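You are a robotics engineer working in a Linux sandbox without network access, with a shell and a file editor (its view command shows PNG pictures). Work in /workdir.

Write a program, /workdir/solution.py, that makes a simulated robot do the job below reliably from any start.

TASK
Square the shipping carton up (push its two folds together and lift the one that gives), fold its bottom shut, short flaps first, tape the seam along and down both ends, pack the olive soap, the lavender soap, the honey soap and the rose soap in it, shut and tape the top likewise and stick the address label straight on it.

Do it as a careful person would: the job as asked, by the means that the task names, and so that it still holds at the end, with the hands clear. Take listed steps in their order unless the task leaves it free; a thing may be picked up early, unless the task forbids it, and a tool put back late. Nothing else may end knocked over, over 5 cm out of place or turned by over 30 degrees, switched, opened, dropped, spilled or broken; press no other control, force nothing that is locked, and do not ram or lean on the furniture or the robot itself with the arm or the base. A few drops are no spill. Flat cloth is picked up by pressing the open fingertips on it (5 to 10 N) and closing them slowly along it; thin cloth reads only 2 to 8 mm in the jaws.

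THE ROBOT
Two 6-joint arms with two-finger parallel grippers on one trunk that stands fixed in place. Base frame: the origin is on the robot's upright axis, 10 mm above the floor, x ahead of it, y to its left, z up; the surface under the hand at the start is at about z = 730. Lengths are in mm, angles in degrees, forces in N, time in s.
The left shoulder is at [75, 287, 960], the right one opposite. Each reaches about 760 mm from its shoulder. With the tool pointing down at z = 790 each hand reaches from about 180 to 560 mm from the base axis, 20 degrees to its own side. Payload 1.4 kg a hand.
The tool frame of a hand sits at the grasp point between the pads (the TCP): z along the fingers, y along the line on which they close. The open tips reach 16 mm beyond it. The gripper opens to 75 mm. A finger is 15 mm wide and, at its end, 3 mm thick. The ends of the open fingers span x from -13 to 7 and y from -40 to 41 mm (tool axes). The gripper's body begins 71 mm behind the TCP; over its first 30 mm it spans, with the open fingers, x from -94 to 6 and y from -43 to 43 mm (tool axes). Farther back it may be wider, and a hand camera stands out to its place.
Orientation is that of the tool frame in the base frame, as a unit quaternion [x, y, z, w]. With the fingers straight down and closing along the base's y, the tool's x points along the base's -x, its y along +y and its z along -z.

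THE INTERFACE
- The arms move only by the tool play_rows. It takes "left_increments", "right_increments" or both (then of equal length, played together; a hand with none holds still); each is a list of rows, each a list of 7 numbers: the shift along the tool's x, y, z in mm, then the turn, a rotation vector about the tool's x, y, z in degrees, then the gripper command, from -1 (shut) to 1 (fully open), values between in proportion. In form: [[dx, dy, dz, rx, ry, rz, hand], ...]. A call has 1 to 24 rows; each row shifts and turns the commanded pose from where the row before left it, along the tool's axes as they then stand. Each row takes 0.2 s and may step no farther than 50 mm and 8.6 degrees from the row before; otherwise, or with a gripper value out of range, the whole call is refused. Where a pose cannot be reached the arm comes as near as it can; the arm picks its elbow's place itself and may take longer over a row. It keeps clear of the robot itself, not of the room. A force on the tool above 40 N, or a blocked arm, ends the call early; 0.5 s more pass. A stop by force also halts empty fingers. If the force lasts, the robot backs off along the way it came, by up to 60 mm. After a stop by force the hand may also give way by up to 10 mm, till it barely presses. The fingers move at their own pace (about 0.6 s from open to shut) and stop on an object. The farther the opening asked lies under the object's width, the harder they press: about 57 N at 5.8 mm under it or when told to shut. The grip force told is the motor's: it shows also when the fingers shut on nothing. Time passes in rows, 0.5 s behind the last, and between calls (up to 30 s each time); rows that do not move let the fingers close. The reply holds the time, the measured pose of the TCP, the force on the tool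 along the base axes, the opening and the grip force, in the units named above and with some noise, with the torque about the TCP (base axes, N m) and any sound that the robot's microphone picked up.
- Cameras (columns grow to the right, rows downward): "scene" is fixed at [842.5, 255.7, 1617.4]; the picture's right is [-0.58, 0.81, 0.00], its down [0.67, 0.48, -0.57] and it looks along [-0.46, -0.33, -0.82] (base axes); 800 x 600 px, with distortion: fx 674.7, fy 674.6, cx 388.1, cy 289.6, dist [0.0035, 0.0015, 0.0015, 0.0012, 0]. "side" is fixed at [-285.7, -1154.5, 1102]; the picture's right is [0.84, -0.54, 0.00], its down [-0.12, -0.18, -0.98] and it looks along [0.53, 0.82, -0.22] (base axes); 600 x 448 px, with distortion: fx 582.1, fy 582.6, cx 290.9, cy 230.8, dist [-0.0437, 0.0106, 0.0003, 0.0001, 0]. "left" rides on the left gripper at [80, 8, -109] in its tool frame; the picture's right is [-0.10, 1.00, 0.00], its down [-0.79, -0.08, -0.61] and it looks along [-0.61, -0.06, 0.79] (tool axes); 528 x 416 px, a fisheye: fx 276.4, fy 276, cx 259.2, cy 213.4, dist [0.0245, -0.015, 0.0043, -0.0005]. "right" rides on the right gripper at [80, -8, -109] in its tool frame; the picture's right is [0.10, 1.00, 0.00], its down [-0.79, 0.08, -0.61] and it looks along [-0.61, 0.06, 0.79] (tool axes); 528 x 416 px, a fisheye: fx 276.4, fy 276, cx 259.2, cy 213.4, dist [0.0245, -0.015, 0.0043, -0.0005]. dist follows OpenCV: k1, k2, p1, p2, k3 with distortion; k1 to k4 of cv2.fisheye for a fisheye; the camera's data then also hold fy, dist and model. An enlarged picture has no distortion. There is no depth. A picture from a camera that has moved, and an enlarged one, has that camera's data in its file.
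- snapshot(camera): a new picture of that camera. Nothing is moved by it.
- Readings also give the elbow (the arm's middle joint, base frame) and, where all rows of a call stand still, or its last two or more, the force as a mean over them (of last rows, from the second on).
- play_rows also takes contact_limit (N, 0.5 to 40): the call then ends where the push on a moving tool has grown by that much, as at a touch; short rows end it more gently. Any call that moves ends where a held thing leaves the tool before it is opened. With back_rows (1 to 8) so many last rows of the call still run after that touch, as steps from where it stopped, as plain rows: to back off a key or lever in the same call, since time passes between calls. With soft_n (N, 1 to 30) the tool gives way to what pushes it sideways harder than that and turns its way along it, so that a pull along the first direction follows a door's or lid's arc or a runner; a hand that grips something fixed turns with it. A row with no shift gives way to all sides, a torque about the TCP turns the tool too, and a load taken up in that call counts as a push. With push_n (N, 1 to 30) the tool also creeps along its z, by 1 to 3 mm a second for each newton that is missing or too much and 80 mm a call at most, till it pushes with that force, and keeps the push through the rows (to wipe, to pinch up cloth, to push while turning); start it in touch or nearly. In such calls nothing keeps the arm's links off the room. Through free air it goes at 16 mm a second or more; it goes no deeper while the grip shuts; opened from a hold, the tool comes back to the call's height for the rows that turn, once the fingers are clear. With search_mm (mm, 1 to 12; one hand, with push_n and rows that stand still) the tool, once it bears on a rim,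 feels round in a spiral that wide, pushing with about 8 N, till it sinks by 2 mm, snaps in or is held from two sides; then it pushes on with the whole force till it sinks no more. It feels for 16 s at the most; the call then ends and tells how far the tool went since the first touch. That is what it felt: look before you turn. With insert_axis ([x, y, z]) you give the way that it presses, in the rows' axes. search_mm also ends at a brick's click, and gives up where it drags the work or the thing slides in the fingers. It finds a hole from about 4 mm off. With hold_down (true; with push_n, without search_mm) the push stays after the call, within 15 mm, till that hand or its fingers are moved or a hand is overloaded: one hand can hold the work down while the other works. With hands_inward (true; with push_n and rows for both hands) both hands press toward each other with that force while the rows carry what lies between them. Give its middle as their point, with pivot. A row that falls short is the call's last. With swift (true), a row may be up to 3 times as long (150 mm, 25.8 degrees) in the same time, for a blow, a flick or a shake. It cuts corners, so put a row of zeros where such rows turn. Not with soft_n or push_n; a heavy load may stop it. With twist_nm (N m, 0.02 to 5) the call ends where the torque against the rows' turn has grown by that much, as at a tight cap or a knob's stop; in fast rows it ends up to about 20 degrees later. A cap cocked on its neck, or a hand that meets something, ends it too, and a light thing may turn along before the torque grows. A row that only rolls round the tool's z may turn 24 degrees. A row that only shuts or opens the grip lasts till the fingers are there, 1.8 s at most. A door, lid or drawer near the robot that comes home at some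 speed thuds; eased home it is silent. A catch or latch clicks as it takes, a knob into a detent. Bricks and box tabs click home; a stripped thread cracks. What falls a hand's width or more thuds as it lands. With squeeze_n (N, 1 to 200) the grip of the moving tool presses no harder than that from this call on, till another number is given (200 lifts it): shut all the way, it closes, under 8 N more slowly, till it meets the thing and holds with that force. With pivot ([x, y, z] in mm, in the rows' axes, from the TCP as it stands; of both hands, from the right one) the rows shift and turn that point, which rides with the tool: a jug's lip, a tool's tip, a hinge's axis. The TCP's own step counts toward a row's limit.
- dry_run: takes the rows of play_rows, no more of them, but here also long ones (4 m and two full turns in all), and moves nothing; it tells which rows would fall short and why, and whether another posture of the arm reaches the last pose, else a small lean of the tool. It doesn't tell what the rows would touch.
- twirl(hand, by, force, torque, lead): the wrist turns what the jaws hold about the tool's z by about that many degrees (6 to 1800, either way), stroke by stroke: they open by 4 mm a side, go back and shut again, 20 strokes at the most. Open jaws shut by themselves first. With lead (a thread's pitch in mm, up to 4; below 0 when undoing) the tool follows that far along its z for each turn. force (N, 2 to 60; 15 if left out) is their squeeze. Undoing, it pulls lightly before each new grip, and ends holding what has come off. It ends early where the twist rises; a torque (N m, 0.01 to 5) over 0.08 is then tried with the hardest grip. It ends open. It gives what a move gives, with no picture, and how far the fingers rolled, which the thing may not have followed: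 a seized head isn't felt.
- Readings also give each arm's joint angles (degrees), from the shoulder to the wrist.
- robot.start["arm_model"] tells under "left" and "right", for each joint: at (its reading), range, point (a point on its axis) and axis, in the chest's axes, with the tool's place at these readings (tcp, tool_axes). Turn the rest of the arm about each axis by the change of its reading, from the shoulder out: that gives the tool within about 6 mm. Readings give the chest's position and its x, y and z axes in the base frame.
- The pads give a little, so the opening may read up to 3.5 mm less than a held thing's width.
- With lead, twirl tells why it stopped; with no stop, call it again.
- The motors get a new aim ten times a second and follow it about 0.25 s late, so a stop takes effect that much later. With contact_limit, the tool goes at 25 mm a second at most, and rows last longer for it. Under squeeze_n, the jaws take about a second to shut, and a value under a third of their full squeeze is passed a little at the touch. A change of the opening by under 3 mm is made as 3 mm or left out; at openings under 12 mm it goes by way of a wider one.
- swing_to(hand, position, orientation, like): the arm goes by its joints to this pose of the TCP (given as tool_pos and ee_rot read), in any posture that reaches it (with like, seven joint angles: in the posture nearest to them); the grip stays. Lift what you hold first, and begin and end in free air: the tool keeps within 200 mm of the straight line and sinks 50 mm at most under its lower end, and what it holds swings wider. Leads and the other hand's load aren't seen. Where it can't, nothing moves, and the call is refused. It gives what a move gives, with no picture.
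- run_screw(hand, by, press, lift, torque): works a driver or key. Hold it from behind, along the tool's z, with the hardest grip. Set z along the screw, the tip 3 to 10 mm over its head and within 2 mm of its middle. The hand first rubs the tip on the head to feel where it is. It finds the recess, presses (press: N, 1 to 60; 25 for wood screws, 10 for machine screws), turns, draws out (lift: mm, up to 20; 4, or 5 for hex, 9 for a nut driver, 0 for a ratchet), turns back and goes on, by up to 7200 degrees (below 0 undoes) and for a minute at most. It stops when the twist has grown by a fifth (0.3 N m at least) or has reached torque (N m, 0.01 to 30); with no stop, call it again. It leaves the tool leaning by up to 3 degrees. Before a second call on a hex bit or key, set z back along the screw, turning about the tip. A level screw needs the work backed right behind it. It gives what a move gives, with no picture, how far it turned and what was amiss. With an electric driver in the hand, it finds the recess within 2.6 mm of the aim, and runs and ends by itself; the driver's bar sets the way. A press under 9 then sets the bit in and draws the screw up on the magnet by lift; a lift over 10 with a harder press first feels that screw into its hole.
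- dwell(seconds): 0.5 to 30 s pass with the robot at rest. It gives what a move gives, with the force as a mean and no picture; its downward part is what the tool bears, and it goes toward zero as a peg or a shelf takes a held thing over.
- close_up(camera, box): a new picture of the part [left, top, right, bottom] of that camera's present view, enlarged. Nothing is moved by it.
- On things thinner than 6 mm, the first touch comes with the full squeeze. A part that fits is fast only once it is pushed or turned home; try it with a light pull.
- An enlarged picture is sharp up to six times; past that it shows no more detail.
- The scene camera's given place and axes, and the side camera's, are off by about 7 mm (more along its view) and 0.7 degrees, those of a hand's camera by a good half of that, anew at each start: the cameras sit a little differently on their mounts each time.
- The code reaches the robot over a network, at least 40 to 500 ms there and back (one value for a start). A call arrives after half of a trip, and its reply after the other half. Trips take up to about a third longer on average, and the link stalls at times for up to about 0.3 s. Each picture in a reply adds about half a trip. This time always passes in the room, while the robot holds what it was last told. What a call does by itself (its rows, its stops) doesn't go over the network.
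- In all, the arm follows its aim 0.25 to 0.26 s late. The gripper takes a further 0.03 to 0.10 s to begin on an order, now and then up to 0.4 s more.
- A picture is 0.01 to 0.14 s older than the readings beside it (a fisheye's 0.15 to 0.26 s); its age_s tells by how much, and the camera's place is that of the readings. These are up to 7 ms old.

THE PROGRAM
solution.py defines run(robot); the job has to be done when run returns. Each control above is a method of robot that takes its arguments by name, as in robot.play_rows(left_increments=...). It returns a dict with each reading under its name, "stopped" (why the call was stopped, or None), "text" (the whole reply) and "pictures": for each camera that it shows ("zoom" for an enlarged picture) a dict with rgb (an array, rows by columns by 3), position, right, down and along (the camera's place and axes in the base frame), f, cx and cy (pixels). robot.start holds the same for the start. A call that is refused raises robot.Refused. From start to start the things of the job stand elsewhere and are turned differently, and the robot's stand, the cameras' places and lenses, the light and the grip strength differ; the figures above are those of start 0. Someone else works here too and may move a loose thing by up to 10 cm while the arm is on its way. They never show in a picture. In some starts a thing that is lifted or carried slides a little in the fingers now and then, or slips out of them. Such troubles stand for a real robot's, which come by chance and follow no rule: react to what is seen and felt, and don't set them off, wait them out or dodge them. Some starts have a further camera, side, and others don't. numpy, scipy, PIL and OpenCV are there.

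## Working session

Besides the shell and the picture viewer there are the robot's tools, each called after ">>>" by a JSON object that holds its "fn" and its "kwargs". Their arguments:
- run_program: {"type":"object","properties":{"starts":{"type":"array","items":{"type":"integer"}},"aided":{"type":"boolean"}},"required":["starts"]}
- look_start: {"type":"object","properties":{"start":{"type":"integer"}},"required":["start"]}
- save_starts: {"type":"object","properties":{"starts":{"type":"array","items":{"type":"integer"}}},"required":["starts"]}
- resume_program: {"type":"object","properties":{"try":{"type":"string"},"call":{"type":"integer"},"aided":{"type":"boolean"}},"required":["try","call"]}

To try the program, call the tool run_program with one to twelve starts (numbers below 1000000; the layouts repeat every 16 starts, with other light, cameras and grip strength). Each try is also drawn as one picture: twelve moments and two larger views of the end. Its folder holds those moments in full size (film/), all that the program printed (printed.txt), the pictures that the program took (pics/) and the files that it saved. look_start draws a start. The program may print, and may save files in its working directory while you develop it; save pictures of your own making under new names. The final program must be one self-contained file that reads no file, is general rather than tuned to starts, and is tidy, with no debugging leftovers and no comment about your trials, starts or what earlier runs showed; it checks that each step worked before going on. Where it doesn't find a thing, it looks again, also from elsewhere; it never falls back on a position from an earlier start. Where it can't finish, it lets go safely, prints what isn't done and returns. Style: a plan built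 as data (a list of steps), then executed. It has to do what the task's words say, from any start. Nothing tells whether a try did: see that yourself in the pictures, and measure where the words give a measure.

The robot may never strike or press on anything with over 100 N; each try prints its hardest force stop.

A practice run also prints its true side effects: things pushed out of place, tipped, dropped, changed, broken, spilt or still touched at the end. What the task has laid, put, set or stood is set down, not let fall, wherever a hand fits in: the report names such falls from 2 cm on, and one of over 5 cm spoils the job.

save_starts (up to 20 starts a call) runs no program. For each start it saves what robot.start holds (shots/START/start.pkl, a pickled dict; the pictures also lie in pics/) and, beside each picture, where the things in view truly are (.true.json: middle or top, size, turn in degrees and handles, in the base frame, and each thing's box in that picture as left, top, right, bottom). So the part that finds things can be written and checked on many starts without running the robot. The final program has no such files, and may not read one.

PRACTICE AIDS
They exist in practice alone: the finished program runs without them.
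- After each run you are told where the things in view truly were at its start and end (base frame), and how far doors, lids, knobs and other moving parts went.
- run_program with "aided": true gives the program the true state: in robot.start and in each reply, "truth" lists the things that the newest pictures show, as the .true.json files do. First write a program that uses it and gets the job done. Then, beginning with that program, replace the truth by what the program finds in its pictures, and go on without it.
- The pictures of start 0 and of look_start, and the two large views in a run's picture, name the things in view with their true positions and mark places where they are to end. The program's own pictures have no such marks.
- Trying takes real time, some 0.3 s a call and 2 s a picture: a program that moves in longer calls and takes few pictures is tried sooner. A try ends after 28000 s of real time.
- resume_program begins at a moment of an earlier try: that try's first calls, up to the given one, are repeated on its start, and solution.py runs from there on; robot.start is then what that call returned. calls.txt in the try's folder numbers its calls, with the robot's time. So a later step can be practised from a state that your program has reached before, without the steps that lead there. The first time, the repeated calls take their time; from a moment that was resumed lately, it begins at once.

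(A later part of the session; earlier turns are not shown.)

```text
truly, at the start (base frame, mm): shipping carton middle [401.0, -272.0, 740.0], turned -91.0 degrees; olive soap middle [611.0, -16.0, 754.0], turned 19.0 degrees; shipping carton inside top [361.0, -271.0, 816.0], turned -91.0 degrees; lavender soap middle [478.0, 59.0, 754.0], turned -28.0 degrees; honey soap middle [386.0, 126.0, 754.0], turned -104.0 degrees; rose soap middle [430.0, -64.0, 754.0], turned -99.0 degrees; address label middle [609.0, -186.0, 813.0], turned -88.0 degrees; shipping carton left bottom flap middle [322.0, -235.0, 746.0], turned to 0.0 degrees (shut 90.0, open 0.0); shipping carton front bottom flap middle [317.0, -270.0, 740.0], turned to 0.0 degrees (shut 90.0, open 0.0); shipping carton left wall middle [402.0, -237.0, 746.0], turned to 2.0 degrees (shut 90.0, open 0.0); shipping carton back bottom flap middle [314.0, -420.0, 749.0], turned to 0.0 degrees (shut 90.0, open 0.0); shipping carton left top flap middle [482.0, -239.0, 746.0], turned to 0.0 degrees (shut 90.0, open 0.0); shipping carton front top flap middle [485.0, -274.0, 740.0], turned to 0.0 degrees (shut 90.0, open 0.0); shipping carton back wall middle [397.0, -422.0, 749.0], turned to 178.0 degrees (shut 90.0, open 0.0); shipping carton right bottom flap middle [317.0, -455.0, 742.0], turned to -0.0 degrees (shut 90.0, open 0.0); shipping carton right wall middle [397.0, -457.0, 742.0], turned to 2.0 degrees (shut 90.0, open 0.0)
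truly, at the end (base frame, mm): shipping carton middle [543.0, 90.0, 785.0], turned -62.0 degrees; olive soap middle [523.0, 12.0, 762.0], turned -59.0 degrees; lavender soap middle [455.0, 102.0, 762.0], turned 118.0 degrees; honey soap middle [519.0, 10.0, 795.0], turned -56.0 degrees; rose soap middle [464.0, 106.0, 795.0], turned 118.0 degrees; address label middle [447.0, 29.0, 833.0], turned -152.0 degrees; shipping carton left top flap middle [444.0, 118.0, 827.0], turned to 89.9 degrees (shut 90.0, open 0.0); shipping carton left wall middle [424.0, 151.0, 785.0], turned to 87.4 degrees (shut 90.0, open 0.0); shipping carton back top flap middle [444.0, 31.0, 831.0], turned to 90.2 degrees (shut 90.0, open 0.0); shipping carton front top flap middle [509.0, 72.0, 831.0], turned to 90.2 degrees (shut 90.0, open 0.0); shipping carton left bottom flap middle [444.0, 118.0, 743.0], turned to 89.7 degrees (shut 90.0, open 0.0); shipping carton back wall middle [410.0, 13.0, 785.0], turned to 92.6 degrees (shut 90.0, open 0.0); shipping carton back bottom flap middle [444.0, 31.0, 740.0], turned to 90.0 degrees (shut 90.0, open 0.0); shipping carton right top flap middle [509.0, -15.0, 827.0], turned to 89.9 degrees (shut 90.0, open 0.0); shipping carton front bottom flap middle [509.0, 72.0, 740.0], turned to 90.0 degrees (shut 90.0, open 0.0); shipping carton right wall middle [528.0, -48.0, 785.0], turned to 87.4 degrees (shut 90.0, open 0.0)
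truly, parts that move: shipping carton left bottom flap turns from 90 (shut) to 0 (open) degrees: 0 at the start, 0 to 118.3 on the way, 89.7 at the end; shipping carton front bottom flap turns from 90 (shut) to 0 (open) degrees: 0 at the start, -1.6 to 90.3 on the way, 90 at the end; shipping carton left wall turns from 90 (shut) to 0 (open) degrees: 2 at the start, 2 to 134.3 on the way, 87.4 at the end; shipping carton back bottom flap turns from 90 (shut) to 0 (open) degrees: 0 at the start, -6.8 to 90.3 on the way, 90 at the end; shipping carton left top flap turns from 90 (shut) to 0 (open) degrees: 0 at the start, -0.7 to 101 on the way, 89.9 at the end; shipping carton front top flap turns from 90 (shut) to 0 (open) degrees: 0 at the start, -1.5 to 90.3 on the way, 90.2 at the end; shipping carton back wall turns from 90 (shut) to 0 (open) degrees: 178 at the start, 45.7 to 178 on the way, 92.6 at the end; shipping carton right bottom flap turns from 90 (shut) to 0 (open) degrees: -0 at the start, -0.7 to 131.1 on the way, 89.7 at the end
Could not move the soaps out of the way: stopped in row 3 (left hand): the held thing left the tool; the commanded pose is now the measured one
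Could not stand the carton bottom up: the carton does not stay square
Could not stand the carton bottom up: the left hand has no clear way to the fold
Could not pack soap 1 of 4: stopped in row 1 (left hand): the held thing left the tool; the commanded pose is now the measured one
The carton is packed, taped and labelled.

start 166: the program ran to its end; ended at 1577 s after 704 calls; force stops 0; side effects: none; picture: runs/094_start166/film.png
truly, at the start (base frame, mm): shipping carton middle [485.0, -192.0, 734.0], turned -54.0 degrees; olive soap middle [400.0, 18.0, 749.0], turned 35.0 degrees; shipping carton inside top [453.0, -216.0, 811.0], turned -54.0 degrees; lavender soap middle [531.0, 22.0, 749.0], turned -22.0 degrees; honey soap middle [545.0, 196.0, 749.0], turned -164.0 degrees; rose soap middle [573.0, 100.0, 749.0], turned -12.0 degrees; address label middle [650.0, -15.0, 807.0], turned -88.0 degrees; shipping carton left bottom flap middle [400.0, -211.0, 741.0], turned to 0.0 degrees (shut 90.0, open 0.0); shipping carton front bottom flap middle [418.0, -242.0, 734.0], turned to 0.0 degrees (shut 90.0, open 0.0); shipping carton left wall middle [464.0, -164.0, 741.0], turned to 2.0 degrees (shut 90.0, open 0.0); shipping carton left top flap middle [529.0, -117.0, 741.0], turned to 0.0 degrees (shut 90.0, open 0.0); shipping carton front top flap middle [553.0, -143.0, 734.0], turned to 0.0 degrees (shut 90.0, open 0.0); shipping carton back bottom flap middle [506.0, -363.0, 743.0], turned to 0.0 degrees (shut 90.0, open 0.0); shipping carton back wall middle [574.0, -313.0, 743.0], turned to 178.0 degrees (shut 90.0, open 0.0); shipping carton right bottom flap middle [530.0, -389.0, 737.0], turned to -0.0 degrees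 (shut 90.0, open 0.0)
truly, at the end (base frame, mm): shipping carton middle [509.0, -159.0, 780.0], turned -53.0 degrees; olive soap middle [487.0, -235.0, 756.0], turned -52.0 degrees; shipping carton inside top [448.0, -206.0, 740.0], turned -53.0 degrees; lavender soap middle [423.0, -162.0, 756.0], turned 130.0 degrees; honey soap middle [485.0, -251.0, 789.0], turned -53.0 degrees; rose soap middle [417.0, -167.0, 789.0], turned 129.0 degrees; address label middle [401.0, -210.0, 827.0], turned -142.0 degrees; shipping carton back top flap middle [421.0, -234.0, 825.0], turned to 90.2 degrees (shut 90.0, open 0.0); shipping carton back wall middle [391.0, -257.0, 780.0], turned to 92.6 degrees (shut 90.0, open 0.0); shipping carton left top flap middle [406.0, -149.0, 821.0], turned to 89.9 degrees (shut 90.0, open 0.0); shipping carton right top flap middle [493.0, -268.0, 821.0], turned to 89.9 degrees (shut 90.0, open 0.0); shipping carton front top flap middle [478.0, -182.0, 825.0], turned to 90.3 degrees (shut 90.0, open 0.0); shipping carton left wall middle [381.0, -119.0, 780.0], turned to 87.4 degrees (shut 90.0, open 0.0); shipping carton back bottom flap middle [421.0, -234.0, 734.0], turned to 90.0 degrees (shut 90.0, open 0.0); shipping carton right wall middle [518.0, -297.0, 780.0], turned to 87.4 degrees (shut 90.0, open 0.0); shipping carton left bottom flap middle [406.0, -149.0, 738.0], turned to 89.7 degrees (shut 90.0, open 0.0)
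truly, parts that move: shipping carton left bottom flap turns from 90 (shut) to 0 (open) degrees: 0 at the start, 0 to 117.2 on the way, 89.7 at the end; shipping carton front bottom flap turns from 90 (shut) to 0 (open) degrees: 0 at the start, -1.9 to 90.3 on the way, 90 at the end; shipping carton left wall turns from 90 (shut) to 0 (open) degrees: 2 at the start, 2 to 135 on the way, 87.4 at the end; shipping carton left top flap turns from 90 (shut) to 0 (open) degrees: 0 at the start, 0 to 101 on the way, 89.9 at the end; shipping carton front top flap turns from 90 (shut) to 0 (open) degrees: 0 at the start, -1.4 to 90.3 on the way, 90.3 at the end; shipping carton back bottom flap turns from 90 (shut) to 0 (open) degrees: 0 at the start, -3.9 to 90.3 on the way, 90 at the end; shipping carton back wall turns from 90 (shut) to 0 (open) degrees: 178 at the start, 45 to 178 on the way, 92.6 at the end; shipping carton right bottom flap turns from 90 (shut) to 0 (open) degrees: -0 at the start, -0.1 to 125.4 on the way, 89.7 at the end
Could not move the soaps out of the way: the rose has been moved
Could not tape the bottom: stopped in row 4 (right hand): the held thing left the tool; the commanded pose is now the measured one
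Could not pack soap 4 of 4: stopped in row 1 (left hand): the held thing left the tool; the commanded pose is now the measured one
The carton is packed, taped and labelled.

start 167: the program ran to its end; ended at 1156 s after 614 calls; force stops 0; side effects: none; picture: runs/094_start167/film.png
truly, at the start (base frame, mm): shipping carton middle [412.0, -76.0, 735.0], turned -89.0 degrees; olive soap middle [323.0, 152.0, 750.0], turned 177.0 degrees; shipping carton inside top [372.0, -76.0, 812.0], turned -89.0 degrees; lavender soap middle [348.0, 287.0, 750.0], turned -26.0 degrees; honey soap middle [444.0, 115.0, 750.0], turned -3.0 degrees; rose soap middle [493.0, 283.0, 750.0], turned -161.0 degrees; address label middle [551.0, 152.0, 808.0], turned -89.0 degrees; shipping carton left bottom flap middle [331.0, -42.0, 741.0], turned to 0.0 degrees (shut 90.0, open 0.0); shipping carton front bottom flap middle [328.0, -77.0, 735.0], turned to 0.0 degrees (shut 90.0, open 0.0); shipping carton left wall middle [411.0, -41.0, 741.0], turned to 2.0 degrees (shut 90.0, open 0.0); shipping carton back bottom flap middle [330.0, -227.0, 744.0], turned to 0.0 degrees (shut 90.0, open 0.0); shipping carton right bottom flap middle [335.0, -262.0, 737.0], turned to -0.0 degrees (shut 90.0, open 0.0); shipping carton back wall middle [414.0, -226.0, 744.0], turned to 178.0 degrees (shut 90.0, open 0.0); shipping carton left top flap middle [491.0, -39.0, 741.0], turned to 0.0 degrees (shut 90.0, open 0.0); shipping carton front top flap middle [496.0, -74.0, 735.0], turned to 0.0 degrees (shut 90.0, open 0.0); shipping carton right wall middle [415.0, -261.0, 737.0], turned to 2.0 degrees (shut 90.0, open 0.0)
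truly, at the end (base frame, mm): shipping carton middle [498.0, -142.0, 780.0], turned -51.0 degrees; olive soap middle [490.0, -227.0, 757.0], turned -52.0 degrees; shipping carton inside top [438.0, -190.0, 741.0], turned -51.0 degrees; lavender soap middle [410.0, -141.0, 757.0], turned -51.0 degrees; honey soap middle [479.0, -226.0, 790.0], turned -53.0 degrees; rose soap middle [413.0, -144.0, 790.0], turned 131.0 degrees; address label middle [457.0, -147.0, 828.0], turned -140.0 degrees; shipping carton back top flap middle [412.0, -219.0, 826.0], turned to 90.2 degrees (shut 90.0, open 0.0); shipping carton back wall middle [382.0, -243.0, 781.0], turned to 92.6 degrees (shut 90.0, open 0.0); shipping carton right top flap middle [485.0, -251.0, 822.0], turned to 89.9 degrees (shut 90.0, open 0.0); shipping carton left top flap middle [395.0, -134.0, 822.0], turned to 89.9 degrees (shut 90.0, open 0.0); shipping carton front top flap middle [468.0, -166.0, 826.0], turned to 90.2 degrees (shut 90.0, open 0.0); shipping carton right wall middle [510.0, -280.0, 781.0], turned to 87.4 degrees (shut 90.0, open 0.0); shipping carton left wall middle [370.0, -105.0, 781.0], turned to 87.4 degrees (shut 90.0, open 0.0); shipping carton back bottom flap middle [412.0, -219.0, 735.0], turned to 90.0 degrees (shut 90.0, open 0.0); shipping carton right bottom flap middle [485.0, -251.0, 739.0], turned to 89.7 degrees (shut 90.0, open 0.0)
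truly, parts that move: shipping carton left bottom flap turns from 90 (shut) to 0 (open) degrees: 0 at the start, 0 to 118.8 on the way, 89.7 at the end; shipping carton front bottom flap turns from 90 (shut) to 0 (open) degrees: 0 at the start, -1.8 to 90.3 on the way, 90 at the end; shipping carton left wall turns from 90 (shut) to 0 (open) degrees: 2 at the start, 2 to 135 on the way, 87.4 at the end; shipping carton back bottom flap turns from 90 (shut) to 0 (open) degrees: 0 at the start, -3.9 to 90.3 on the way, 90 at the end; shipping carton right bottom flap turns from 90 (shut) to 0 (open) degrees: -0 at the start, -0 to 129 on the way, 89.7 at the end; shipping carton back wall turns from 90 (shut) to 0 (open) degrees: 178 at the start, 45 to 178 on the way, 92.6 at the end; shipping carton left top flap turns from 90 (shut) to 0 (open) degrees: 0 at the start, 0 to 101 on the way, 89.9 at the end; shipping carton front top flap turns from 90 (shut) to 0 (open) degrees: 0 at the start, -1.3 to 90.3 on the way, 90.2 at the end
The carton is packed, taped and labelled.

start 168: the program ran to its end; ended at 1406 s after 661 calls; force stops 0; side effects: none; picture: runs/094_start168/film.png
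truly, at the start (base frame, mm): shipping carton middle [393.0, -225.0, 739.0], turned -97.0 degrees; olive soap middle [328.0, -25.0, 754.0], turned -4.0 degrees; shipping carton inside top [354.0, -220.0, 816.0], turned -97.0 degrees; lavender soap middle [314.0, 105.0, 754.0], turned 53.0 degrees; honey soap middle [452.0, -41.0, 754.0], turned -11.0 degrees; rose soap middle [459.0, 60.0, 754.0], turned -23.0 degrees; address label middle [564.0, -20.0, 812.0], turned -97.0 degrees; shipping carton left bottom flap middle [318.0, -180.0, 745.0], turned to 0.0 degrees (shut 90.0, open 0.0); shipping carton front bottom flap middle [310.0, -214.0, 739.0], turned to 0.0 degrees (shut 90.0, open 0.0); shipping carton left wall middle [397.0, -190.0, 745.0], turned to 2.0 degrees (shut 90.0, open 0.0); shipping carton left top flap middle [477.0, -201.0, 745.0], turned to 0.0 degrees (shut 90.0, open 0.0); shipping carton back bottom flap middle [291.0, -363.0, 748.0], turned to 0.0 degrees (shut 90.0, open 0.0); shipping carton front top flap middle [476.0, -236.0, 739.0], turned to 0.0 degrees (shut 90.0, open 0.0); shipping carton back wall middle [374.0, -374.0, 748.0], turned to 178.0 degrees (shut 90.0, open 0.0); shipping carton right bottom flap middle [290.0, -398.0, 742.0], turned to -0.0 degrees (shut 90.0, open 0.0); shipping carton right wall middle [369.0, -409.0, 742.0], turned to 2.0 degrees (shut 90.0, open 0.0)
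truly, at the end (base frame, mm): shipping carton middle [473.0, -232.0, 785.0], turned -94.0 degrees; olive soap middle [407.0, -288.0, 761.0], turned 84.0 degrees; shipping carton inside top [396.0, -227.0, 745.0], turned -94.0 degrees; lavender soap middle [406.0, -175.0, 761.0], turned 88.0 degrees; honey soap middle [394.0, -287.0, 794.0], turned 86.0 degrees; rose soap middle [399.0, -181.0, 794.0], turned 89.0 degrees; address label middle [358.0, -205.0, 832.0], turned 177.0 degrees; shipping carton back top flap middle [357.0, -232.0, 830.0], turned to 90.2 degrees (shut 90.0, open 0.0); shipping carton right top flap middle [390.0, -304.0, 826.0], turned to 89.9 degrees (shut 90.0, open 0.0); shipping carton front top flap middle [435.0, -230.0, 830.0], turned to 90.2 degrees (shut 90.0, open 0.0); shipping carton back wall middle [319.0, -229.0, 785.0], turned to 92.6 degrees (shut 90.0, open 0.0); shipping carton right wall middle [389.0, -342.0, 785.0], turned to 87.4 degrees (shut 90.0, open 0.0); shipping carton left top flap middle [402.0, -157.0, 826.0], turned to 89.9 degrees (shut 90.0, open 0.0); shipping carton right bottom flap middle [390.0, -304.0, 743.0], turned to 89.7 degrees (shut 90.0, open 0.0); shipping carton back bottom flap middle [357.0, -232.0, 739.0], turned to 90.0 degrees (shut 90.0, open 0.0); shipping carton left wall middle [403.0, -119.0, 785.0], turned to 87.4 degrees (shut 90.0, open 0.0)
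truly, parts that move: shipping carton left bottom flap turns from 90 (shut) to 0 (open) degrees: 0 at the start, 0 to 116.7 on the way, 89.7 at the end; shipping carton front bottom flap turns from 90 (shut) to 0 (open) degrees: 0 at the start, -1.8 to 90.3 on the way, 90 at the end; shipping carton left wall turns from 90 (shut) to 0 (open) degrees: 2 at the start, 2 to 134.1 on the way, 87.4 at the end; shipping carton left top flap turns from 90 (shut) to 0 (open) degrees: 0 at the start, 0 to 101.1 on the way, 89.9 at the end; shipping carton back bottom flap turns from 90 (shut) to 0 (open) degrees: 0 at the start, -6 to 90.3 on the way, 90 at the end; shipping carton front top flap turns from 90 (shut) to 0 (open) degrees: 0 at the start, -1.5 to 90.3 on the way, 90.2 at the end; shipping carton back wall turns from 90 (shut) to 0 (open) degrees: 178 at the start, 45.9 to 178 on the way, 92.6 at the end; shipping carton right bottom flap turns from 90 (shut) to 0 (open) degrees: -0 at the start, -0 to 120.9 on the way, 89.7 at the end
Could not move the soaps out of the way: the lavender has been moved
The carton is packed, taped and labelled.

start 173: the program ran to its end; ended at 1704 s after 903 calls; force stops 0; side effects: none; picture: runs/094_start173/film.png
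truly, at the start (base frame, mm): shipping carton middle [392.0, -241.0, 733.0], turned -9.0 degrees; olive soap middle [334.0, -3.0, 748.0], turned -22.0 degrees; shipping carton inside top [386.0, -280.0, 810.0], turned -9.0 degrees; lavender soap middle [289.0, 152.0, 748.0], turned -20.0 degrees; honey soap middle [448.0, -3.0, 748.0], turned -97.0 degrees; rose soap middle [529.0, 157.0, 748.0], turned 97.0 degrees; address label middle [555.0, -39.0, 806.0], turned -71.0 degrees; shipping carton left top flap middle [370.0, -157.0, 739.0], turned to 0.0 degrees (shut 90.0, open 0.0); shipping carton left wall middle [358.0, -236.0, 739.0], turned to 2.0 degrees (shut 90.0, open 0.0); shipping carton front top flap middle [406.0, -159.0, 733.0], turned to 0.0 degrees (shut 90.0, open 0.0); shipping carton left bottom flap middle [345.0, -315.0, 739.0], turned to 0.0 degrees (shut 90.0, open 0.0); shipping carton front bottom flap middle [379.0, -324.0, 733.0], turned to 0.0 degrees (shut 90.0, open 0.0); label feeder middle [591.0, -27.0, 769.0], turned -71.0 degrees; shipping carton back top flap middle [554.0, -182.0, 742.0], turned to 0.0 degrees (shut 90.0, open 0.0); shipping carton back wall middle [540.0, -265.0, 742.0], turned to 178.0 degrees (shut 90.0, open 0.0); shipping carton back bottom flap middle [527.0, -348.0, 742.0], turned to 0.0 degrees (shut 90.0, open 0.0)
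truly, at the end (base frame, mm): shipping carton middle [481.0, -200.0, 779.0], turned -62.0 degrees; olive soap middle [449.0, -280.0, 755.0], turned 119.0 degrees; shipping carton inside top [414.0, -236.0, 739.0], turned -62.0 degrees; lavender soap middle [402.0, -183.0, 755.0], turned -64.0 degrees; honey soap middle [454.0, -278.0, 788.0], turned 120.0 degrees; rose soap middle [404.0, -183.0, 788.0], turned -64.0 degrees; address label middle [319.0, -90.0, 731.0], turned 21.0 degrees; shipping carton back top flap middle [381.0, -257.0, 824.0], turned to 90.0 degrees (shut 90.0, open 0.0); shipping carton left top flap middle [380.0, -172.0, 821.0], turned to 89.7 degrees (shut 90.0, open 0.0); shipping carton back wall middle [347.0, -275.0, 779.0], turned to 91.1 degrees (shut 90.0, open 0.0); shipping carton right top flap middle [448.0, -303.0, 821.0], turned to 89.7 degrees (shut 90.0, open 0.0); shipping carton front top flap middle [448.0, -218.0, 824.0], turned to 90.0 degrees (shut 90.0, open 0.0); shipping carton left wall middle [361.0, -139.0, 779.0], turned to 88.9 degrees (shut 90.0, open 0.0); shipping carton right wall middle [467.0, -336.0, 779.0], turned to 88.9 degrees (shut 90.0, open 0.0); shipping carton back bottom flap middle [381.0, -257.0, 733.0], turned to 90.0 degrees (shut 90.0, open 0.0); shipping carton left bottom flap middle [380.0, -172.0, 737.0], turned to 89.7 degrees (shut 90.0, open 0.0)
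truly, parts that move: shipping carton left top flap turns from 90 (shut) to 0 (open) degrees: 0 at the start, 0 to 101 on the way, 89.7 at the end; shipping carton left wall turns from 90 (shut) to 0 (open) degrees: 2 at the start, 2 to 134.8 on the way, 88.9 at the end; shipping carton front top flap turns from 90 (shut) to 0 (open) degrees: 0 at the start, -1.7 to 90.3 on the way, 90 at the end; shipping carton left bottom flap turns from 90 (shut) to 0 (open) degrees: 0 at the start, 0 to 117.5 on the way, 89.7 at the end; shipping carton front bottom flap turns from 90 (shut) to 0 (open) degrees: 0 at the start, -1.8 to 90.3 on the way, 90 at the end; shipping carton back top flap turns from 90 (shut) to 0 (open) degrees: 0 at the start, -2 to 90.3 on the way, 90 at the end; shipping carton back wall turns from 90 (shut) to 0 (open) degrees: 178 at the start, 45.2 to 178 on the way, 91.1 at the end; shipping carton back bottom flap turns from 90 (shut) to 0 (open) degrees: 0 at the start, -7.5 to 90.3 on the way, 90 at the end
Could not pack soap 4 of 4: the rose soap is not in the fingers
Could not stick the label on: the label has stayed on the finger
Could not stick the label on: the label has stayed on the finger
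Could not stick the label on: the label has stayed on the finger
Could not stick the label on: the label has stayed on the finger
Could not stick the label on: the label has stayed on the finger
Could not stick the label on: the label has stayed on the finger
Could not stick the label on: the label has stayed on the finger
Could not stick the label on: the label has stayed on the finger
Not done: stick the label on; smooth the label down; put the tape gun back

start 174: the program ran to its end; ended at 1214 s after 625 calls; force stops 0; side effects: none; picture: runs/094_start174/film.png
truly, at the start (base frame, mm): shipping carton middle [494.0, -123.0, 737.0], turned -72.0 degrees; olive soap middle [399.0, 35.0, 751.0], turned -161.0 degrees; shipping carton inside top [456.0, -135.0, 813.0], turned -72.0 degrees; lavender soap middle [402.0, 225.0, 751.0], turned 18.0 degrees; honey soap middle [543.0, 87.0, 751.0], turned 28.0 degrees; rose soap middle [531.0, 189.0, 751.0], turned -90.0 degrees; address label middle [598.0, 263.0, 810.0], turned -77.0 degrees; shipping carton left bottom flap middle [407.0, -114.0, 743.0], turned to 0.0 degrees (shut 90.0, open 0.0); shipping carton front bottom flap middle [414.0, -149.0, 737.0], turned to 0.0 degrees (shut 90.0, open 0.0); shipping carton left wall middle [483.0, -89.0, 743.0], turned to 2.0 degrees (shut 90.0, open 0.0); shipping carton back bottom flap middle [460.0, -291.0, 746.0], turned to 0.0 degrees (shut 90.0, open 0.0); shipping carton left top flap middle [559.0, -65.0, 743.0], turned to 0.0 degrees (shut 90.0, open 0.0); shipping carton right bottom flap middle [474.0, -323.0, 739.0], turned to -0.0 degrees (shut 90.0, open 0.0); label feeder middle [635.0, 272.0, 772.0], turned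 -77.0 degrees; shipping carton front top flap middle [573.0, -97.0, 737.0], turned to 0.0 degrees (shut 90.0, open 0.0); shipping carton back wall middle [540.0, -266.0, 746.0], turned to 178.0 degrees (shut 90.0, open 0.0)
truly, at the end (base frame, mm): shipping carton middle [547.0, -88.0, 782.0], turned -51.0 degrees; olive soap middle [536.0, -169.0, 758.0], turned -52.0 degrees; shipping carton inside top [487.0, -136.0, 743.0], turned -51.0 degrees; lavender soap middle [460.0, -88.0, 758.0], turned -54.0 degrees; honey soap middle [526.0, -179.0, 791.0], turned 130.0 degrees; rose soap middle [457.0, -97.0, 791.0], turned -49.0 degrees; address label middle [441.0, -139.0, 830.0], turned -140.0 degrees; shipping carton back top flap middle [461.0, -165.0, 828.0], turned to 90.2 degrees (shut 90.0, open 0.0); shipping carton back wall middle [431.0, -189.0, 782.0], turned to 92.6 degrees (shut 90.0, open 0.0); shipping carton right top flap middle [533.0, -197.0, 824.0], turned to 89.9 degrees (shut 90.0, open 0.0); shipping carton left top flap middle [444.0, -80.0, 824.0], turned to 89.9 degrees (shut 90.0, open 0.0); shipping carton front top flap middle [517.0, -111.0, 828.0], turned to 90.2 degrees (shut 90.0, open 0.0); shipping carton back bottom flap middle [461.0, -165.0, 737.0], turned to 90.0 degrees (shut 90.0, open 0.0); shipping carton right wall middle [559.0, -225.0, 782.0], turned to 87.4 degrees (shut 90.0, open 0.0); shipping carton left wall middle [419.0, -51.0, 782.0], turned to 87.4 degrees (shut 90.0, open 0.0); shipping carton right bottom flap middle [533.0, -197.0, 740.0], turned to 89.7 degrees (shut 90.0, open 0.0)
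truly, parts that move: shipping carton left bottom flap turns from 90 (shut) to 0 (open) degrees: 0 at the start, 0 to 121.6 on the way, 89.7 at the end; shipping carton front bottom flap turns from 90 (shut) to 0 (open) degrees: 0 at the start, -1.8 to 90.3 on the way, 90 at the end; shipping carton left wall turns from 90 (shut) to 0 (open) degrees: 2 at the start, 2 to 135 on the way, 87.4 at the end; shipping carton back bottom flap turns from 90 (shut) to 0 (open) degrees: 0 at the start, -3.6 to 90.3 on the way, 90 at the end; shipping carton left top flap turns from 90 (shut) to 0 (open) degrees: 0 at the start, 0 to 101 on the way, 89.9 at the end; shipping carton right bottom flap turns from 90 (shut) to 0 (open) degrees: -0 at the start, -0 to 126.2 on the way, 89.7 at the end; shipping carton front top flap turns from 90 (shut) to 0 (open) degrees: 0 at the start, -1.5 to 90.3 on the way, 90.2 at the end; shipping carton back wall turns from 90 (shut) to 0 (open) degrees: 178 at the start, 45 to 178 on the way, 92.6 at the end
The carton is packed, taped and labelled.

start 175: the program ran to its end; ended at 1415 s after 680 calls; force stops 0; side effects: none; picture: runs/094_start175/film.png
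truly, at the start (base frame, mm): shipping carton middle [371.0, -282.0, 749.0], turned -12.0 degrees; olive soap middle [279.0, -11.0, 764.0], turned -34.0 degrees; shipping carton inside top [363.0, -321.0, 826.0], turned -12.0 degrees; lavender soap middle [301.0, 153.0, 764.0], turned 93.0 degrees; honey soap middle [473.0, -40.0, 764.0], turned -30.0 degrees; rose soap middle [486.0, 67.0, 764.0], turned -26.0 degrees; address label middle [592.0, -61.0, 823.0], turned -75.0 degrees; shipping carton left wall middle [337.0, -275.0, 756.0], turned to 2.0 degrees (shut 90.0, open 0.0); shipping carton left top flap middle [354.0, -197.0, 756.0], turned to 0.0 degrees (shut 90.0, open 0.0); shipping carton left bottom flap middle [320.0, -353.0, 756.0], turned to 0.0 degrees (shut 90.0, open 0.0); shipping carton front top flap middle [389.0, -200.0, 749.0], turned to 0.0 degrees (shut 90.0, open 0.0); shipping carton front bottom flap middle [354.0, -364.0, 749.0], turned to 0.0 degrees (shut 90.0, open 0.0); shipping carton back wall middle [518.0, -313.0, 759.0], turned to 178.0 degrees (shut 90.0, open 0.0); shipping carton back top flap middle [535.0, -231.0, 759.0], turned to 0.0 degrees (shut 90.0, open 0.0); shipping carton back bottom flap middle [501.0, -395.0, 759.0], turned to 0.0 degrees (shut 90.0, open 0.0); shipping carton right bottom flap middle [536.0, -399.0, 752.0], turned to -0.0 degrees (shut 90.0, open 0.0)
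truly, at the end (base frame, mm): shipping carton middle [420.0, -362.0, 795.0], turned -82.0 degrees; olive soap middle [358.0, -427.0, 771.0], turned 98.0 degrees; shipping carton inside top [344.0, -372.0, 756.0], turned -82.0 degrees; lavender soap middle [350.0, -319.0, 771.0], turned -80.0 degrees; honey soap middle [366.0, -430.0, 804.0], turned 99.0 degrees; rose soap middle [342.0, -326.0, 804.0], turned 100.0 degrees; address label middle [302.0, -356.0, 843.0], turned -172.0 degrees; shipping carton left top flap middle [336.0, -302.0, 837.0], turned to 89.9 degrees (shut 90.0, open 0.0); shipping carton back top flap middle [307.0, -384.0, 841.0], turned to 90.2 degrees (shut 90.0, open 0.0); shipping carton front top flap middle [382.0, -367.0, 841.0], turned to 90.2 degrees (shut 90.0, open 0.0); shipping carton left wall middle [329.0, -265.0, 795.0], turned to 87.4 degrees (shut 90.0, open 0.0); shipping carton right top flap middle [353.0, -449.0, 837.0], turned to 89.9 degrees (shut 90.0, open 0.0); shipping carton back wall middle [269.0, -389.0, 795.0], turned to 92.6 degrees (shut 90.0, open 0.0); shipping carton left bottom flap middle [336.0, -302.0, 753.0], turned to 89.7 degrees (shut 90.0, open 0.0); shipping carton back bottom flap middle [307.0, -384.0, 749.0], turned to 90.0 degrees (shut 90.0, open 0.0); shipping carton front bottom flap middle [382.0, -367.0, 749.0], turned to 90.0 degrees (shut 90.0, open 0.0)
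truly, parts that move: shipping carton left wall turns from 90 (shut) to 0 (open) degrees: 2 at the start, 2 to 135 on the way, 87.4 at the end; shipping carton left top flap turns from 90 (shut) to 0 (open) degrees: 0 at the start, 0 to 101 on the way, 89.9 at the end; shipping carton left bottom flap turns from 90 (shut) to 0 (open) degrees: 0 at the start, 0 to 119.3 on the way, 89.7 at the end; shipping carton front top flap turns from 90 (shut) to 0 (open) degrees: 0 at the start, -2 to 90.3 on the way, 90.2 at the end; shipping carton front bottom flap turns from 90 (shut) to 0 (open) degrees: 0 at the start, -1.7 to 90.3 on the way, 90 at the end; shipping carton back wall turns from 90 (shut) to 0 (open) degrees: 178 at the start, 45 to 178 on the way, 92.6 at the end; shipping carton back top flap turns from 90 (shut) to 0 (open) degrees: 0 at the start, -2 to 90.3 on the way, 90.2 at the end; shipping carton back bottom flap turns from 90 (shut) to 0 (open) degrees: 0 at the start, -6.5 to 90.3 on the way, 90 at the end
Could not tape the bottom: stopped in row 4 (right hand): the held thing left the tool; the commanded pose is now the measured one
Could not pack soap 3 of 4: stopped in row 5 (left hand): the held thing left the tool; the commanded pose is now the measured one
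The carton is packed, taped and labelled.
```

View /workdir/runs/094_start164/film.png

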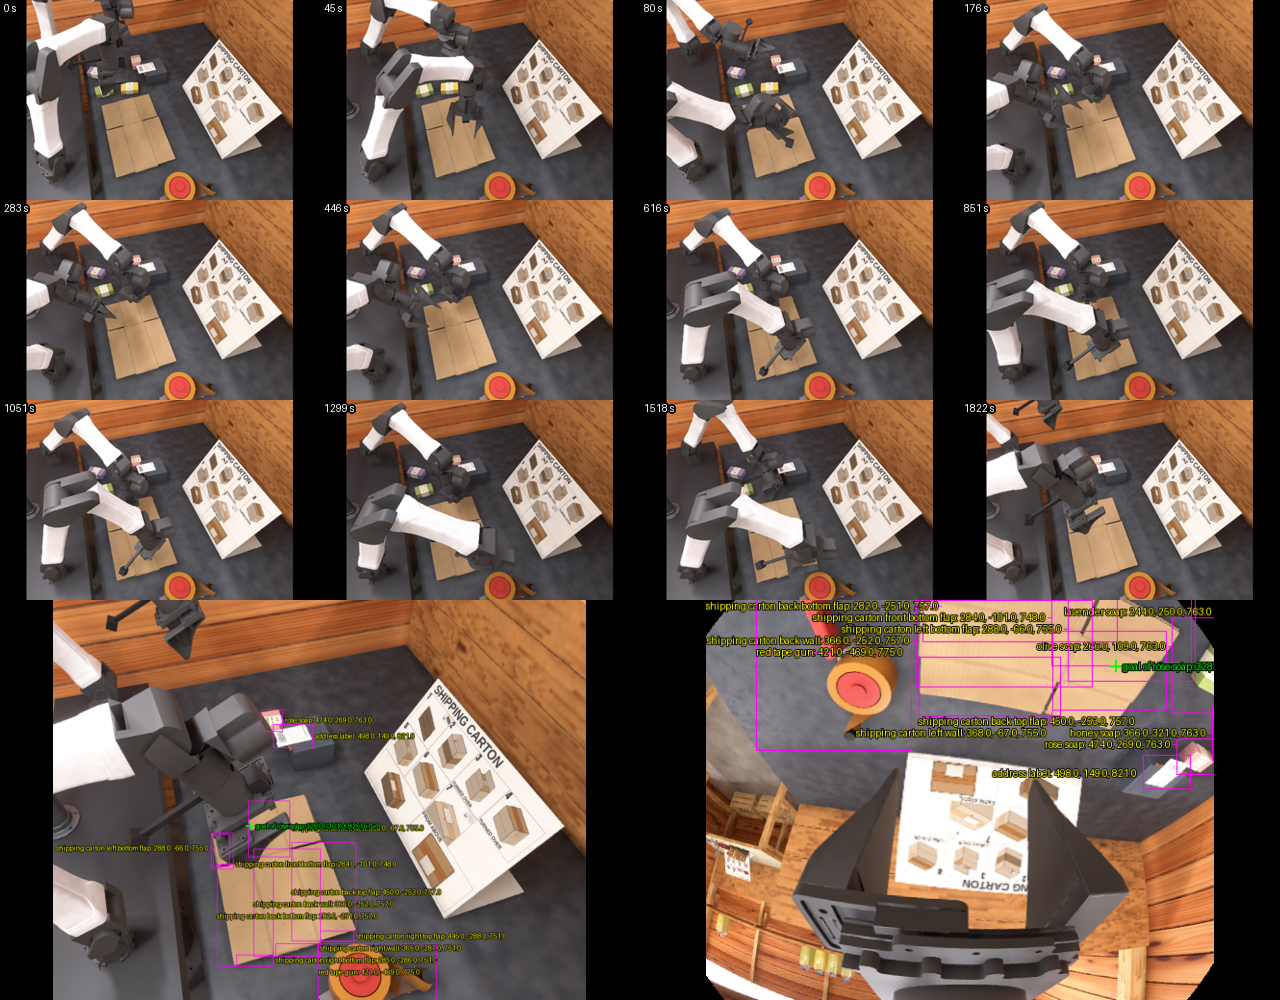

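```bash
cd /workdir; cat src/eb_square.py; ls runs/094_start164 runs/094_start164/pics | head -30
```

```text
# ---------------------------------------------------------------- squaring the carton up

FLAT_BODY = lattice((-111, -121, 0), (261, 121, 10))
TUBE_BODY = lattice((-114, -121, 0), (114, 121, 158))
BOX_BODY = lattice((-114, -79, 0), (114, 79, 170))
SQUARING_ROOM = np.array([(x, y, z) for z in (5, 40, 75, 110) for y in np.linspace(-121, 121, 9)
                          for x in np.linspace(-111 - 1.2 * z, 261, 2 + 16 * (abs(y) > 120))])  # round what the walls sweep
STANDING_ROOM = np.array([(x, y, z) for z in (5, 40, 75, 110, 150) for x in np.linspace(-114, 114, 9)
                          for y in np.linspace(-121, 121 + 0.36 * z, 2 + 8 * (abs(x) > 113))])
ON_TOP = fingertips(Z, 25)
LIFT = ((2, 2), (10, 2), (10, 10), (16, 12), (8, 20), (4, 35), (2, 50), (2, 70), (2, 90))  # push, wall's angle
BEND = (97, 105, 115, 125, 133)
TUBE_HALF, BOX_HALF = 121, 85  # half the lying carton's depth, with its bottom open and shut


def leaning(out, tilt, across, stops, pitches):
    """Ways along some x and z of a fingertip that closes across a fold, the hand leaning away from the carton."""
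    return np.array([[touching(vec(x, 0, z), rotv(X * pitch) @ axes(-out * sn(tilt) - Z * cs(tilt), way * out), (0, way * across, 16))
                      for x, z in stops] for pitch in pitches for way in (1, -1)])


def leaning_dislike(ways):
    return 20 * np.abs(ways[:, 0, 1, 2])


def lift_ways(shear):
    """The outer one of the open fingers comes down beside the fold and leads it round."""
    x, z = 120 + 150 * cs(shear), 150 * sn(shear) - 5
    return leaning(X, 20, 39, [(x, z + 60), (x, z + 14), (x, z), (x - 3, z + 9 - 6 * sn(shear))]
                   + [(102 + 150 * cs(a), 4 + 150 * sn(a)) for a in (*(max(a, shear) for _, a in LIFT), *BEND)], (0, -8, 8))


HOLD_WAYS = leaning(-X, 28, 3, ((-135, 60), (-124, 14), (-124, 0), (-118, 1)), (0, -8, 8, 16))
LIFT_WAYS = lift_ways(2)


def tipped(angle, back, half=TUBE_HALF):
    """The lying carton on its way up onto its far end, drawn back so that it comes to stand short of where it lay."""
    return shift(0, -(half + 79 + back) * step(angle, 20, 60), 0) @ turn(X, -angle, (0, half, 0))


def stand_ways(half):
    """Ways to hook the upper long flap, pinch it and bring it up; where each leaves the carton; how much it is disliked."""
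    stops = [(0, 65, 0, 36), (0, 65, 12, -12), (10, 65, 20, -12), (13, 65, 13, -12), (17, 65, 5, -12), (20, 65, 0, -12)]
    stops += [(a, 90 - a, 0, -12) for a in range(30, 91, 10)] + [(90, 0, 0, 36)]  # carton's angle, hand's tilt, the edge in its axes
    for pitch, way, place, back in product(range(-45, 46, 9), (1, -1), (0, -25, 25), (0, 35, 70)):
        path = np.array([touching(apply(tipped(a, back, half), (place, -half, 156)),
                                  axes(Y * sn(tilt) - Z * cs(tilt), way * Y) @ rotv(Y * pitch), (-8, -way * across, deep))
                         for a, tilt, across, deep in stops])
        standing = block(shift(0, -back, 0), (-114, -79, 0), (114, 79, 2 * half))
        if (distance(apply(path[-2], PALM[:, :3]), [standing]) - PALM[:, 3]).min() > 10:
            yield path, shift(0, -back, 0), abs(pitch) / 7 + abs(place) / 8 + back / 35


STAND_WAYS = {half: [np.array(part) for part in zip(*stand_ways(half))] for half in (TUBE_HALF, BOX_HALF)}


def stand_way(job, lying, half, without=()):
    ways, ends, dislike = STAND_WAYS[half]
    overhang = -job.scene.inland(carried(lying @ ends, BOX_BODY)).min(1)
    side, k = job.either_hand(lying @ ways[:, (0, 1, 5, 9, 12, 13)], "the upper flap", 45,
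                              dislike + 30 * step(overhang, -10, 40), without)
    return side, lying @ ways[k], lying @ ends[k]


def rehearse_standing(job, lying, without, least=3):
    check(space(job.rig, lying, STANDING_ROOM) > least, "there is no room to stand the carton up")
    return stand_way(job, lying, TUBE_HALF, without)[2]


def dragged(start, end, share):
    """The flat carton on its way from one pose to another, turning about its middle."""
    return blend(start @ shift(75), end @ shift(75), share) @ shift(-75)


def drag_way(rig, side, start, end, places):
    """The easiest way for a fingertip that presses on the flat carton while it goes from one pose to another."""
    presses = np.concatenate([shift(x, y, 8 + min(5, (x + 110) / 30)) @ ON_TOP[::5] for x, y in product(places, (0, -35, 35))])
    stops = [shift(0, 0, 45) @ start] + [dragged(start, end, s) for s in np.linspace(0, 1, 5)] + [shift(0, 0, 45) @ end]
    room, dislike = Room(rig.table, rig.solids("carton"), push=-6 * Z), 30 * presses[:, 2, 2] - np.abs(presses[:, 0, 3] - 75) / 40
    return room.choose(side, stops @ presses[:, None], "the flat carton", judged=(1, 3, 5), dislike=dislike)


def drag_ways(rig, start, site):
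    """Both hands' ways as far toward the site as they can go; else one hand's, which brings the carton nearer to the other."""
    lag = 10 / max(vec(*apart(start, site)) @ (1, 2), 15)  # the carton trails the fingertips by this share of the way
    for share in (1 + lag, 0.6, 0.3):
        with suppress(Trouble):
            return {side: drag_way(rig, side, start, dragged(start, site, share), places)
                    for side, places in zip(SIDES, ((-60, -10), (210, 160)))}
    side = min(SIDES, key=lambda side: from_base(side, start @ shift(75)))
    nearer = pose(70 * unit((400, -50, rig.table) - apply(start, (75, 0, 0)))) @ start
    return {side: drag_way(rig, side, start, nearer, (75,))}


def drag_flat(job):
    """Slide the flat carton, under the fingertips, to where it is to be squared up."""
    rig, site = job.rig, job.sites["square"]
    for allowed in np.linspace(1, 1.6, 7):
        gap, angle = apart(job.lying, site)
        roomy = space(rig, job.lying, SQUARING_ROOM) > min(15, space(rig, site, SQUARING_ROOM) - 5 * allowed**2)
        if job.shear > 20 or gap < 15 * allowed and angle < 5 * allowed and roomy:
            return
        paths = drag_ways(rig, job.lying, site)
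        job.approach(paths, 0)
        rig.move({side: path[1] for side, path in paths.items()}, speed=50)
        for part in (1, slice(2, -1)):
            rig.move({side: path[part] for side, path in paths.items()}, speed=60, spin=20,
                     push={side: (-6 * Z, TIP) for side in paths})
        rig.ease_off(*paths)
        rig.move({side: path[-1] for side, path in paths.items()})
        side, path = paths.popitem()
        job.note_tube(path[-2] @ inv(path[1]) @ job.lying, 2)
        job.see_carton()
    raise Trouble("the flat carton does not follow the fingers")


def square_up(job):
    """Push the two folds together, lift the one that gives, and take it well past upright, so that it springs back square."""
    if job.shear > 76:
        return
    if job.attempt:
        drag_flat(job)
    rig, lying, flat = job.rig, job.lying, job.shear < 15
    room, along = Room(rig.table, rig.solids("carton")), lying[:3, 0]
    hold = room.choose("left", lying @ HOLD_WAYS, "the fold", dislike=leaning_dislike(HOLD_WAYS))
    lift = room.choose("right", lying @ lift_ways(2 if flat else job.shear), "the fold", 75, dislike=leaning_dislike(LIFT_WAYS))
    finger = vec(0, 39 * np.sign(lift[0][:3, 1] @ along), 16)
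    job.approach({"left": hold, "right": lift}, {"left": 0, "right": 75})
    rig.move({"left": hold[1], "right": lift[1]}, speed=80)
    hold = shift(0, 0, rig.feel_table("left", hold[2])) @ hold
    rig.move({"left": hold[3]}, speed=20)
    if flat:
        lift = shift(0, 0, rig.feel_table("right", lift[2]) + job.fold_level) @ lift
    rig.move({"right": lift[3]}, speed=20)
    for T, (force, angle) in zip(lift[4:], LIFT):
        force = force if flat or angle > job.shear else 2
        rig.move({"left": hold[3], "right": T}, speed=50,
                 push={"left": (0.7 * force * along - 6 * Z, TIP), "right": (-force * along, TIP)})
        log_lift(job, lift, angle)
        slipped = flat and angle < 12 and (apply(T, finger) - apply(rig["right"].pose, finger)) @ along > 28
        job.fold_level -= 2.5 * slipped
        check(not slipped, "the finger has slipped over the fold")
    bend = lift[-len(BEND):]
    weight = {"right": (-5 * Z, finger)}  # keeps the carton from sliding
    rig.move({"right": bend[0]}, speed=30, push=weight)
    show(rig, 'pressed', 'right')
    rig.move({"left": hold[1::-1]})
    job.note_tube(lying, 97)
    job.free("left", bend)
    rig.move({"right": bend}, speed=50, push=weight)
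    rig.rest(2.0)
    DEV(job, 'bent', 'right')
    rig.move({"right": [*shift(0, 0, 3) @ bend[::-1], shift(0, 0, 70) @ bend[0]]}, speed=70)
    job.note_tube(lying, 85)
    job.free("right")
    job.see_carton(["left"])
    job.fold_level += 1.5
    check(job.shear > 76, "the carton does not stay square" if job.shear > 15 else "the fold has not given")


def lift_flap(job, lying, half):
    """Stand the lying carton up by its upper flap; tells where it should then be."""
    rig = job.rig
    side, path, box = stand_way(job, lying, half)
    job.approach({side: path}, 45)
    rig.move({side: path[1:3]}, speed=60)
    for T, opening in zip(path[3:], (30, 15, 0)):
        rig[side].opening = opening
        rig.move({side: T}, speed=60, squeeze_n=200)
    DEV(job, 'pinched', [side])
    check(rig[side].width > 1, "the flap is not in the fingers")
    rig.move({side: path[6:-1]}, speed=100)
    rig.grip({side: 30})
    rig.move({side: path[-1]})
    return box


def swerve(far, angle):
    return turn(Z, angle / 2) @ shift(far) @ turn(Z, angle / 2)


NUDGES = list(product(range(-105, 106, 21), (*range(-130, -9, 12), *range(10, 131, 12))))  # where on a short wall, how far
NUDGED = np.array([[swerve(s * far, -s * far * place / 230) for s in (0, 0.5, 1)] for place, far in NUDGES])


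def nudge_way(rig, lying, site, without=()):
    """The hand, its path and the lying carton's new pose, for the push that brings it nearest to a site.

    The push is low on a short wall: a higher one, or a clasp, would fold the carton flat again."""
    def way(k):
        (place, far), stops = NUDGES[k], lying @ NUDGED[k]
        return SIDES[far < 0], end_way(rig, SIDES[far < 0], stops, stops @ shift(0, place, 10), without, TUBE_HALF), stops[-1]

    cramped = wanting(space(rig, lying @ NUDGED[:, 1:], TUBE_BODY).min(1), 4, 20)
    return first_possible(np.argsort(remoteness(lying @ NUDGED[:, -1], site) + 3 * cramped)[:25], way)[1]


def nudge_tube(job, site):
    side, path, end = nudge_way(job.rig, job.lying, site)
    log('  nudge', side[0], rel(job.lying, end), 'at', I(apply(inv(job.lying) @ path[1], TIP)), 'for', rel(job.lying, site))
    job.approach({side: path}, 0)
    job.rig.move({side: path[1:]}, speed=45)
    DEV(job, 'nudged', [side])
    job.note_tube(end, job.shear)
    job.see_carton()


def stand_up(job):
    """Stand the squared carton on its top flaps."""
    if job.box is not None:
        return
    if job.shear < 76 - 8 * job.attempt:
        square_up(job)
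    for least in (12, 12, 8, 3):
        if possible(rehearse_standing, job, job.lying, ["carton"], least):
            break
        nudge_tube(job, job.sites["stand"])
    check(job.shear > 68 - 8 * job.attempt, "the carton does not stay square")
    job.box, job.rim = lift_flap(job, job.lying, TUBE_HALF), RIM_BOTTOM_UP
    job.see_carton()
runs/094_start164:
calls.txt
film
film.png
pics
printed.txt
solution.py

runs/094_start164/pics:
000_left.json
000_left.png
000_right.json
000_right.png
000_scene.json
000_scene.png
000_side.json
000_side.png
001_left.json
001_left.png
002_right.json
002_right.png
006_left.json
006_left.png
007_right.json
007_right.png
011_left.json
011_left.png
012_right.json
012_right.png
016_left.json
```

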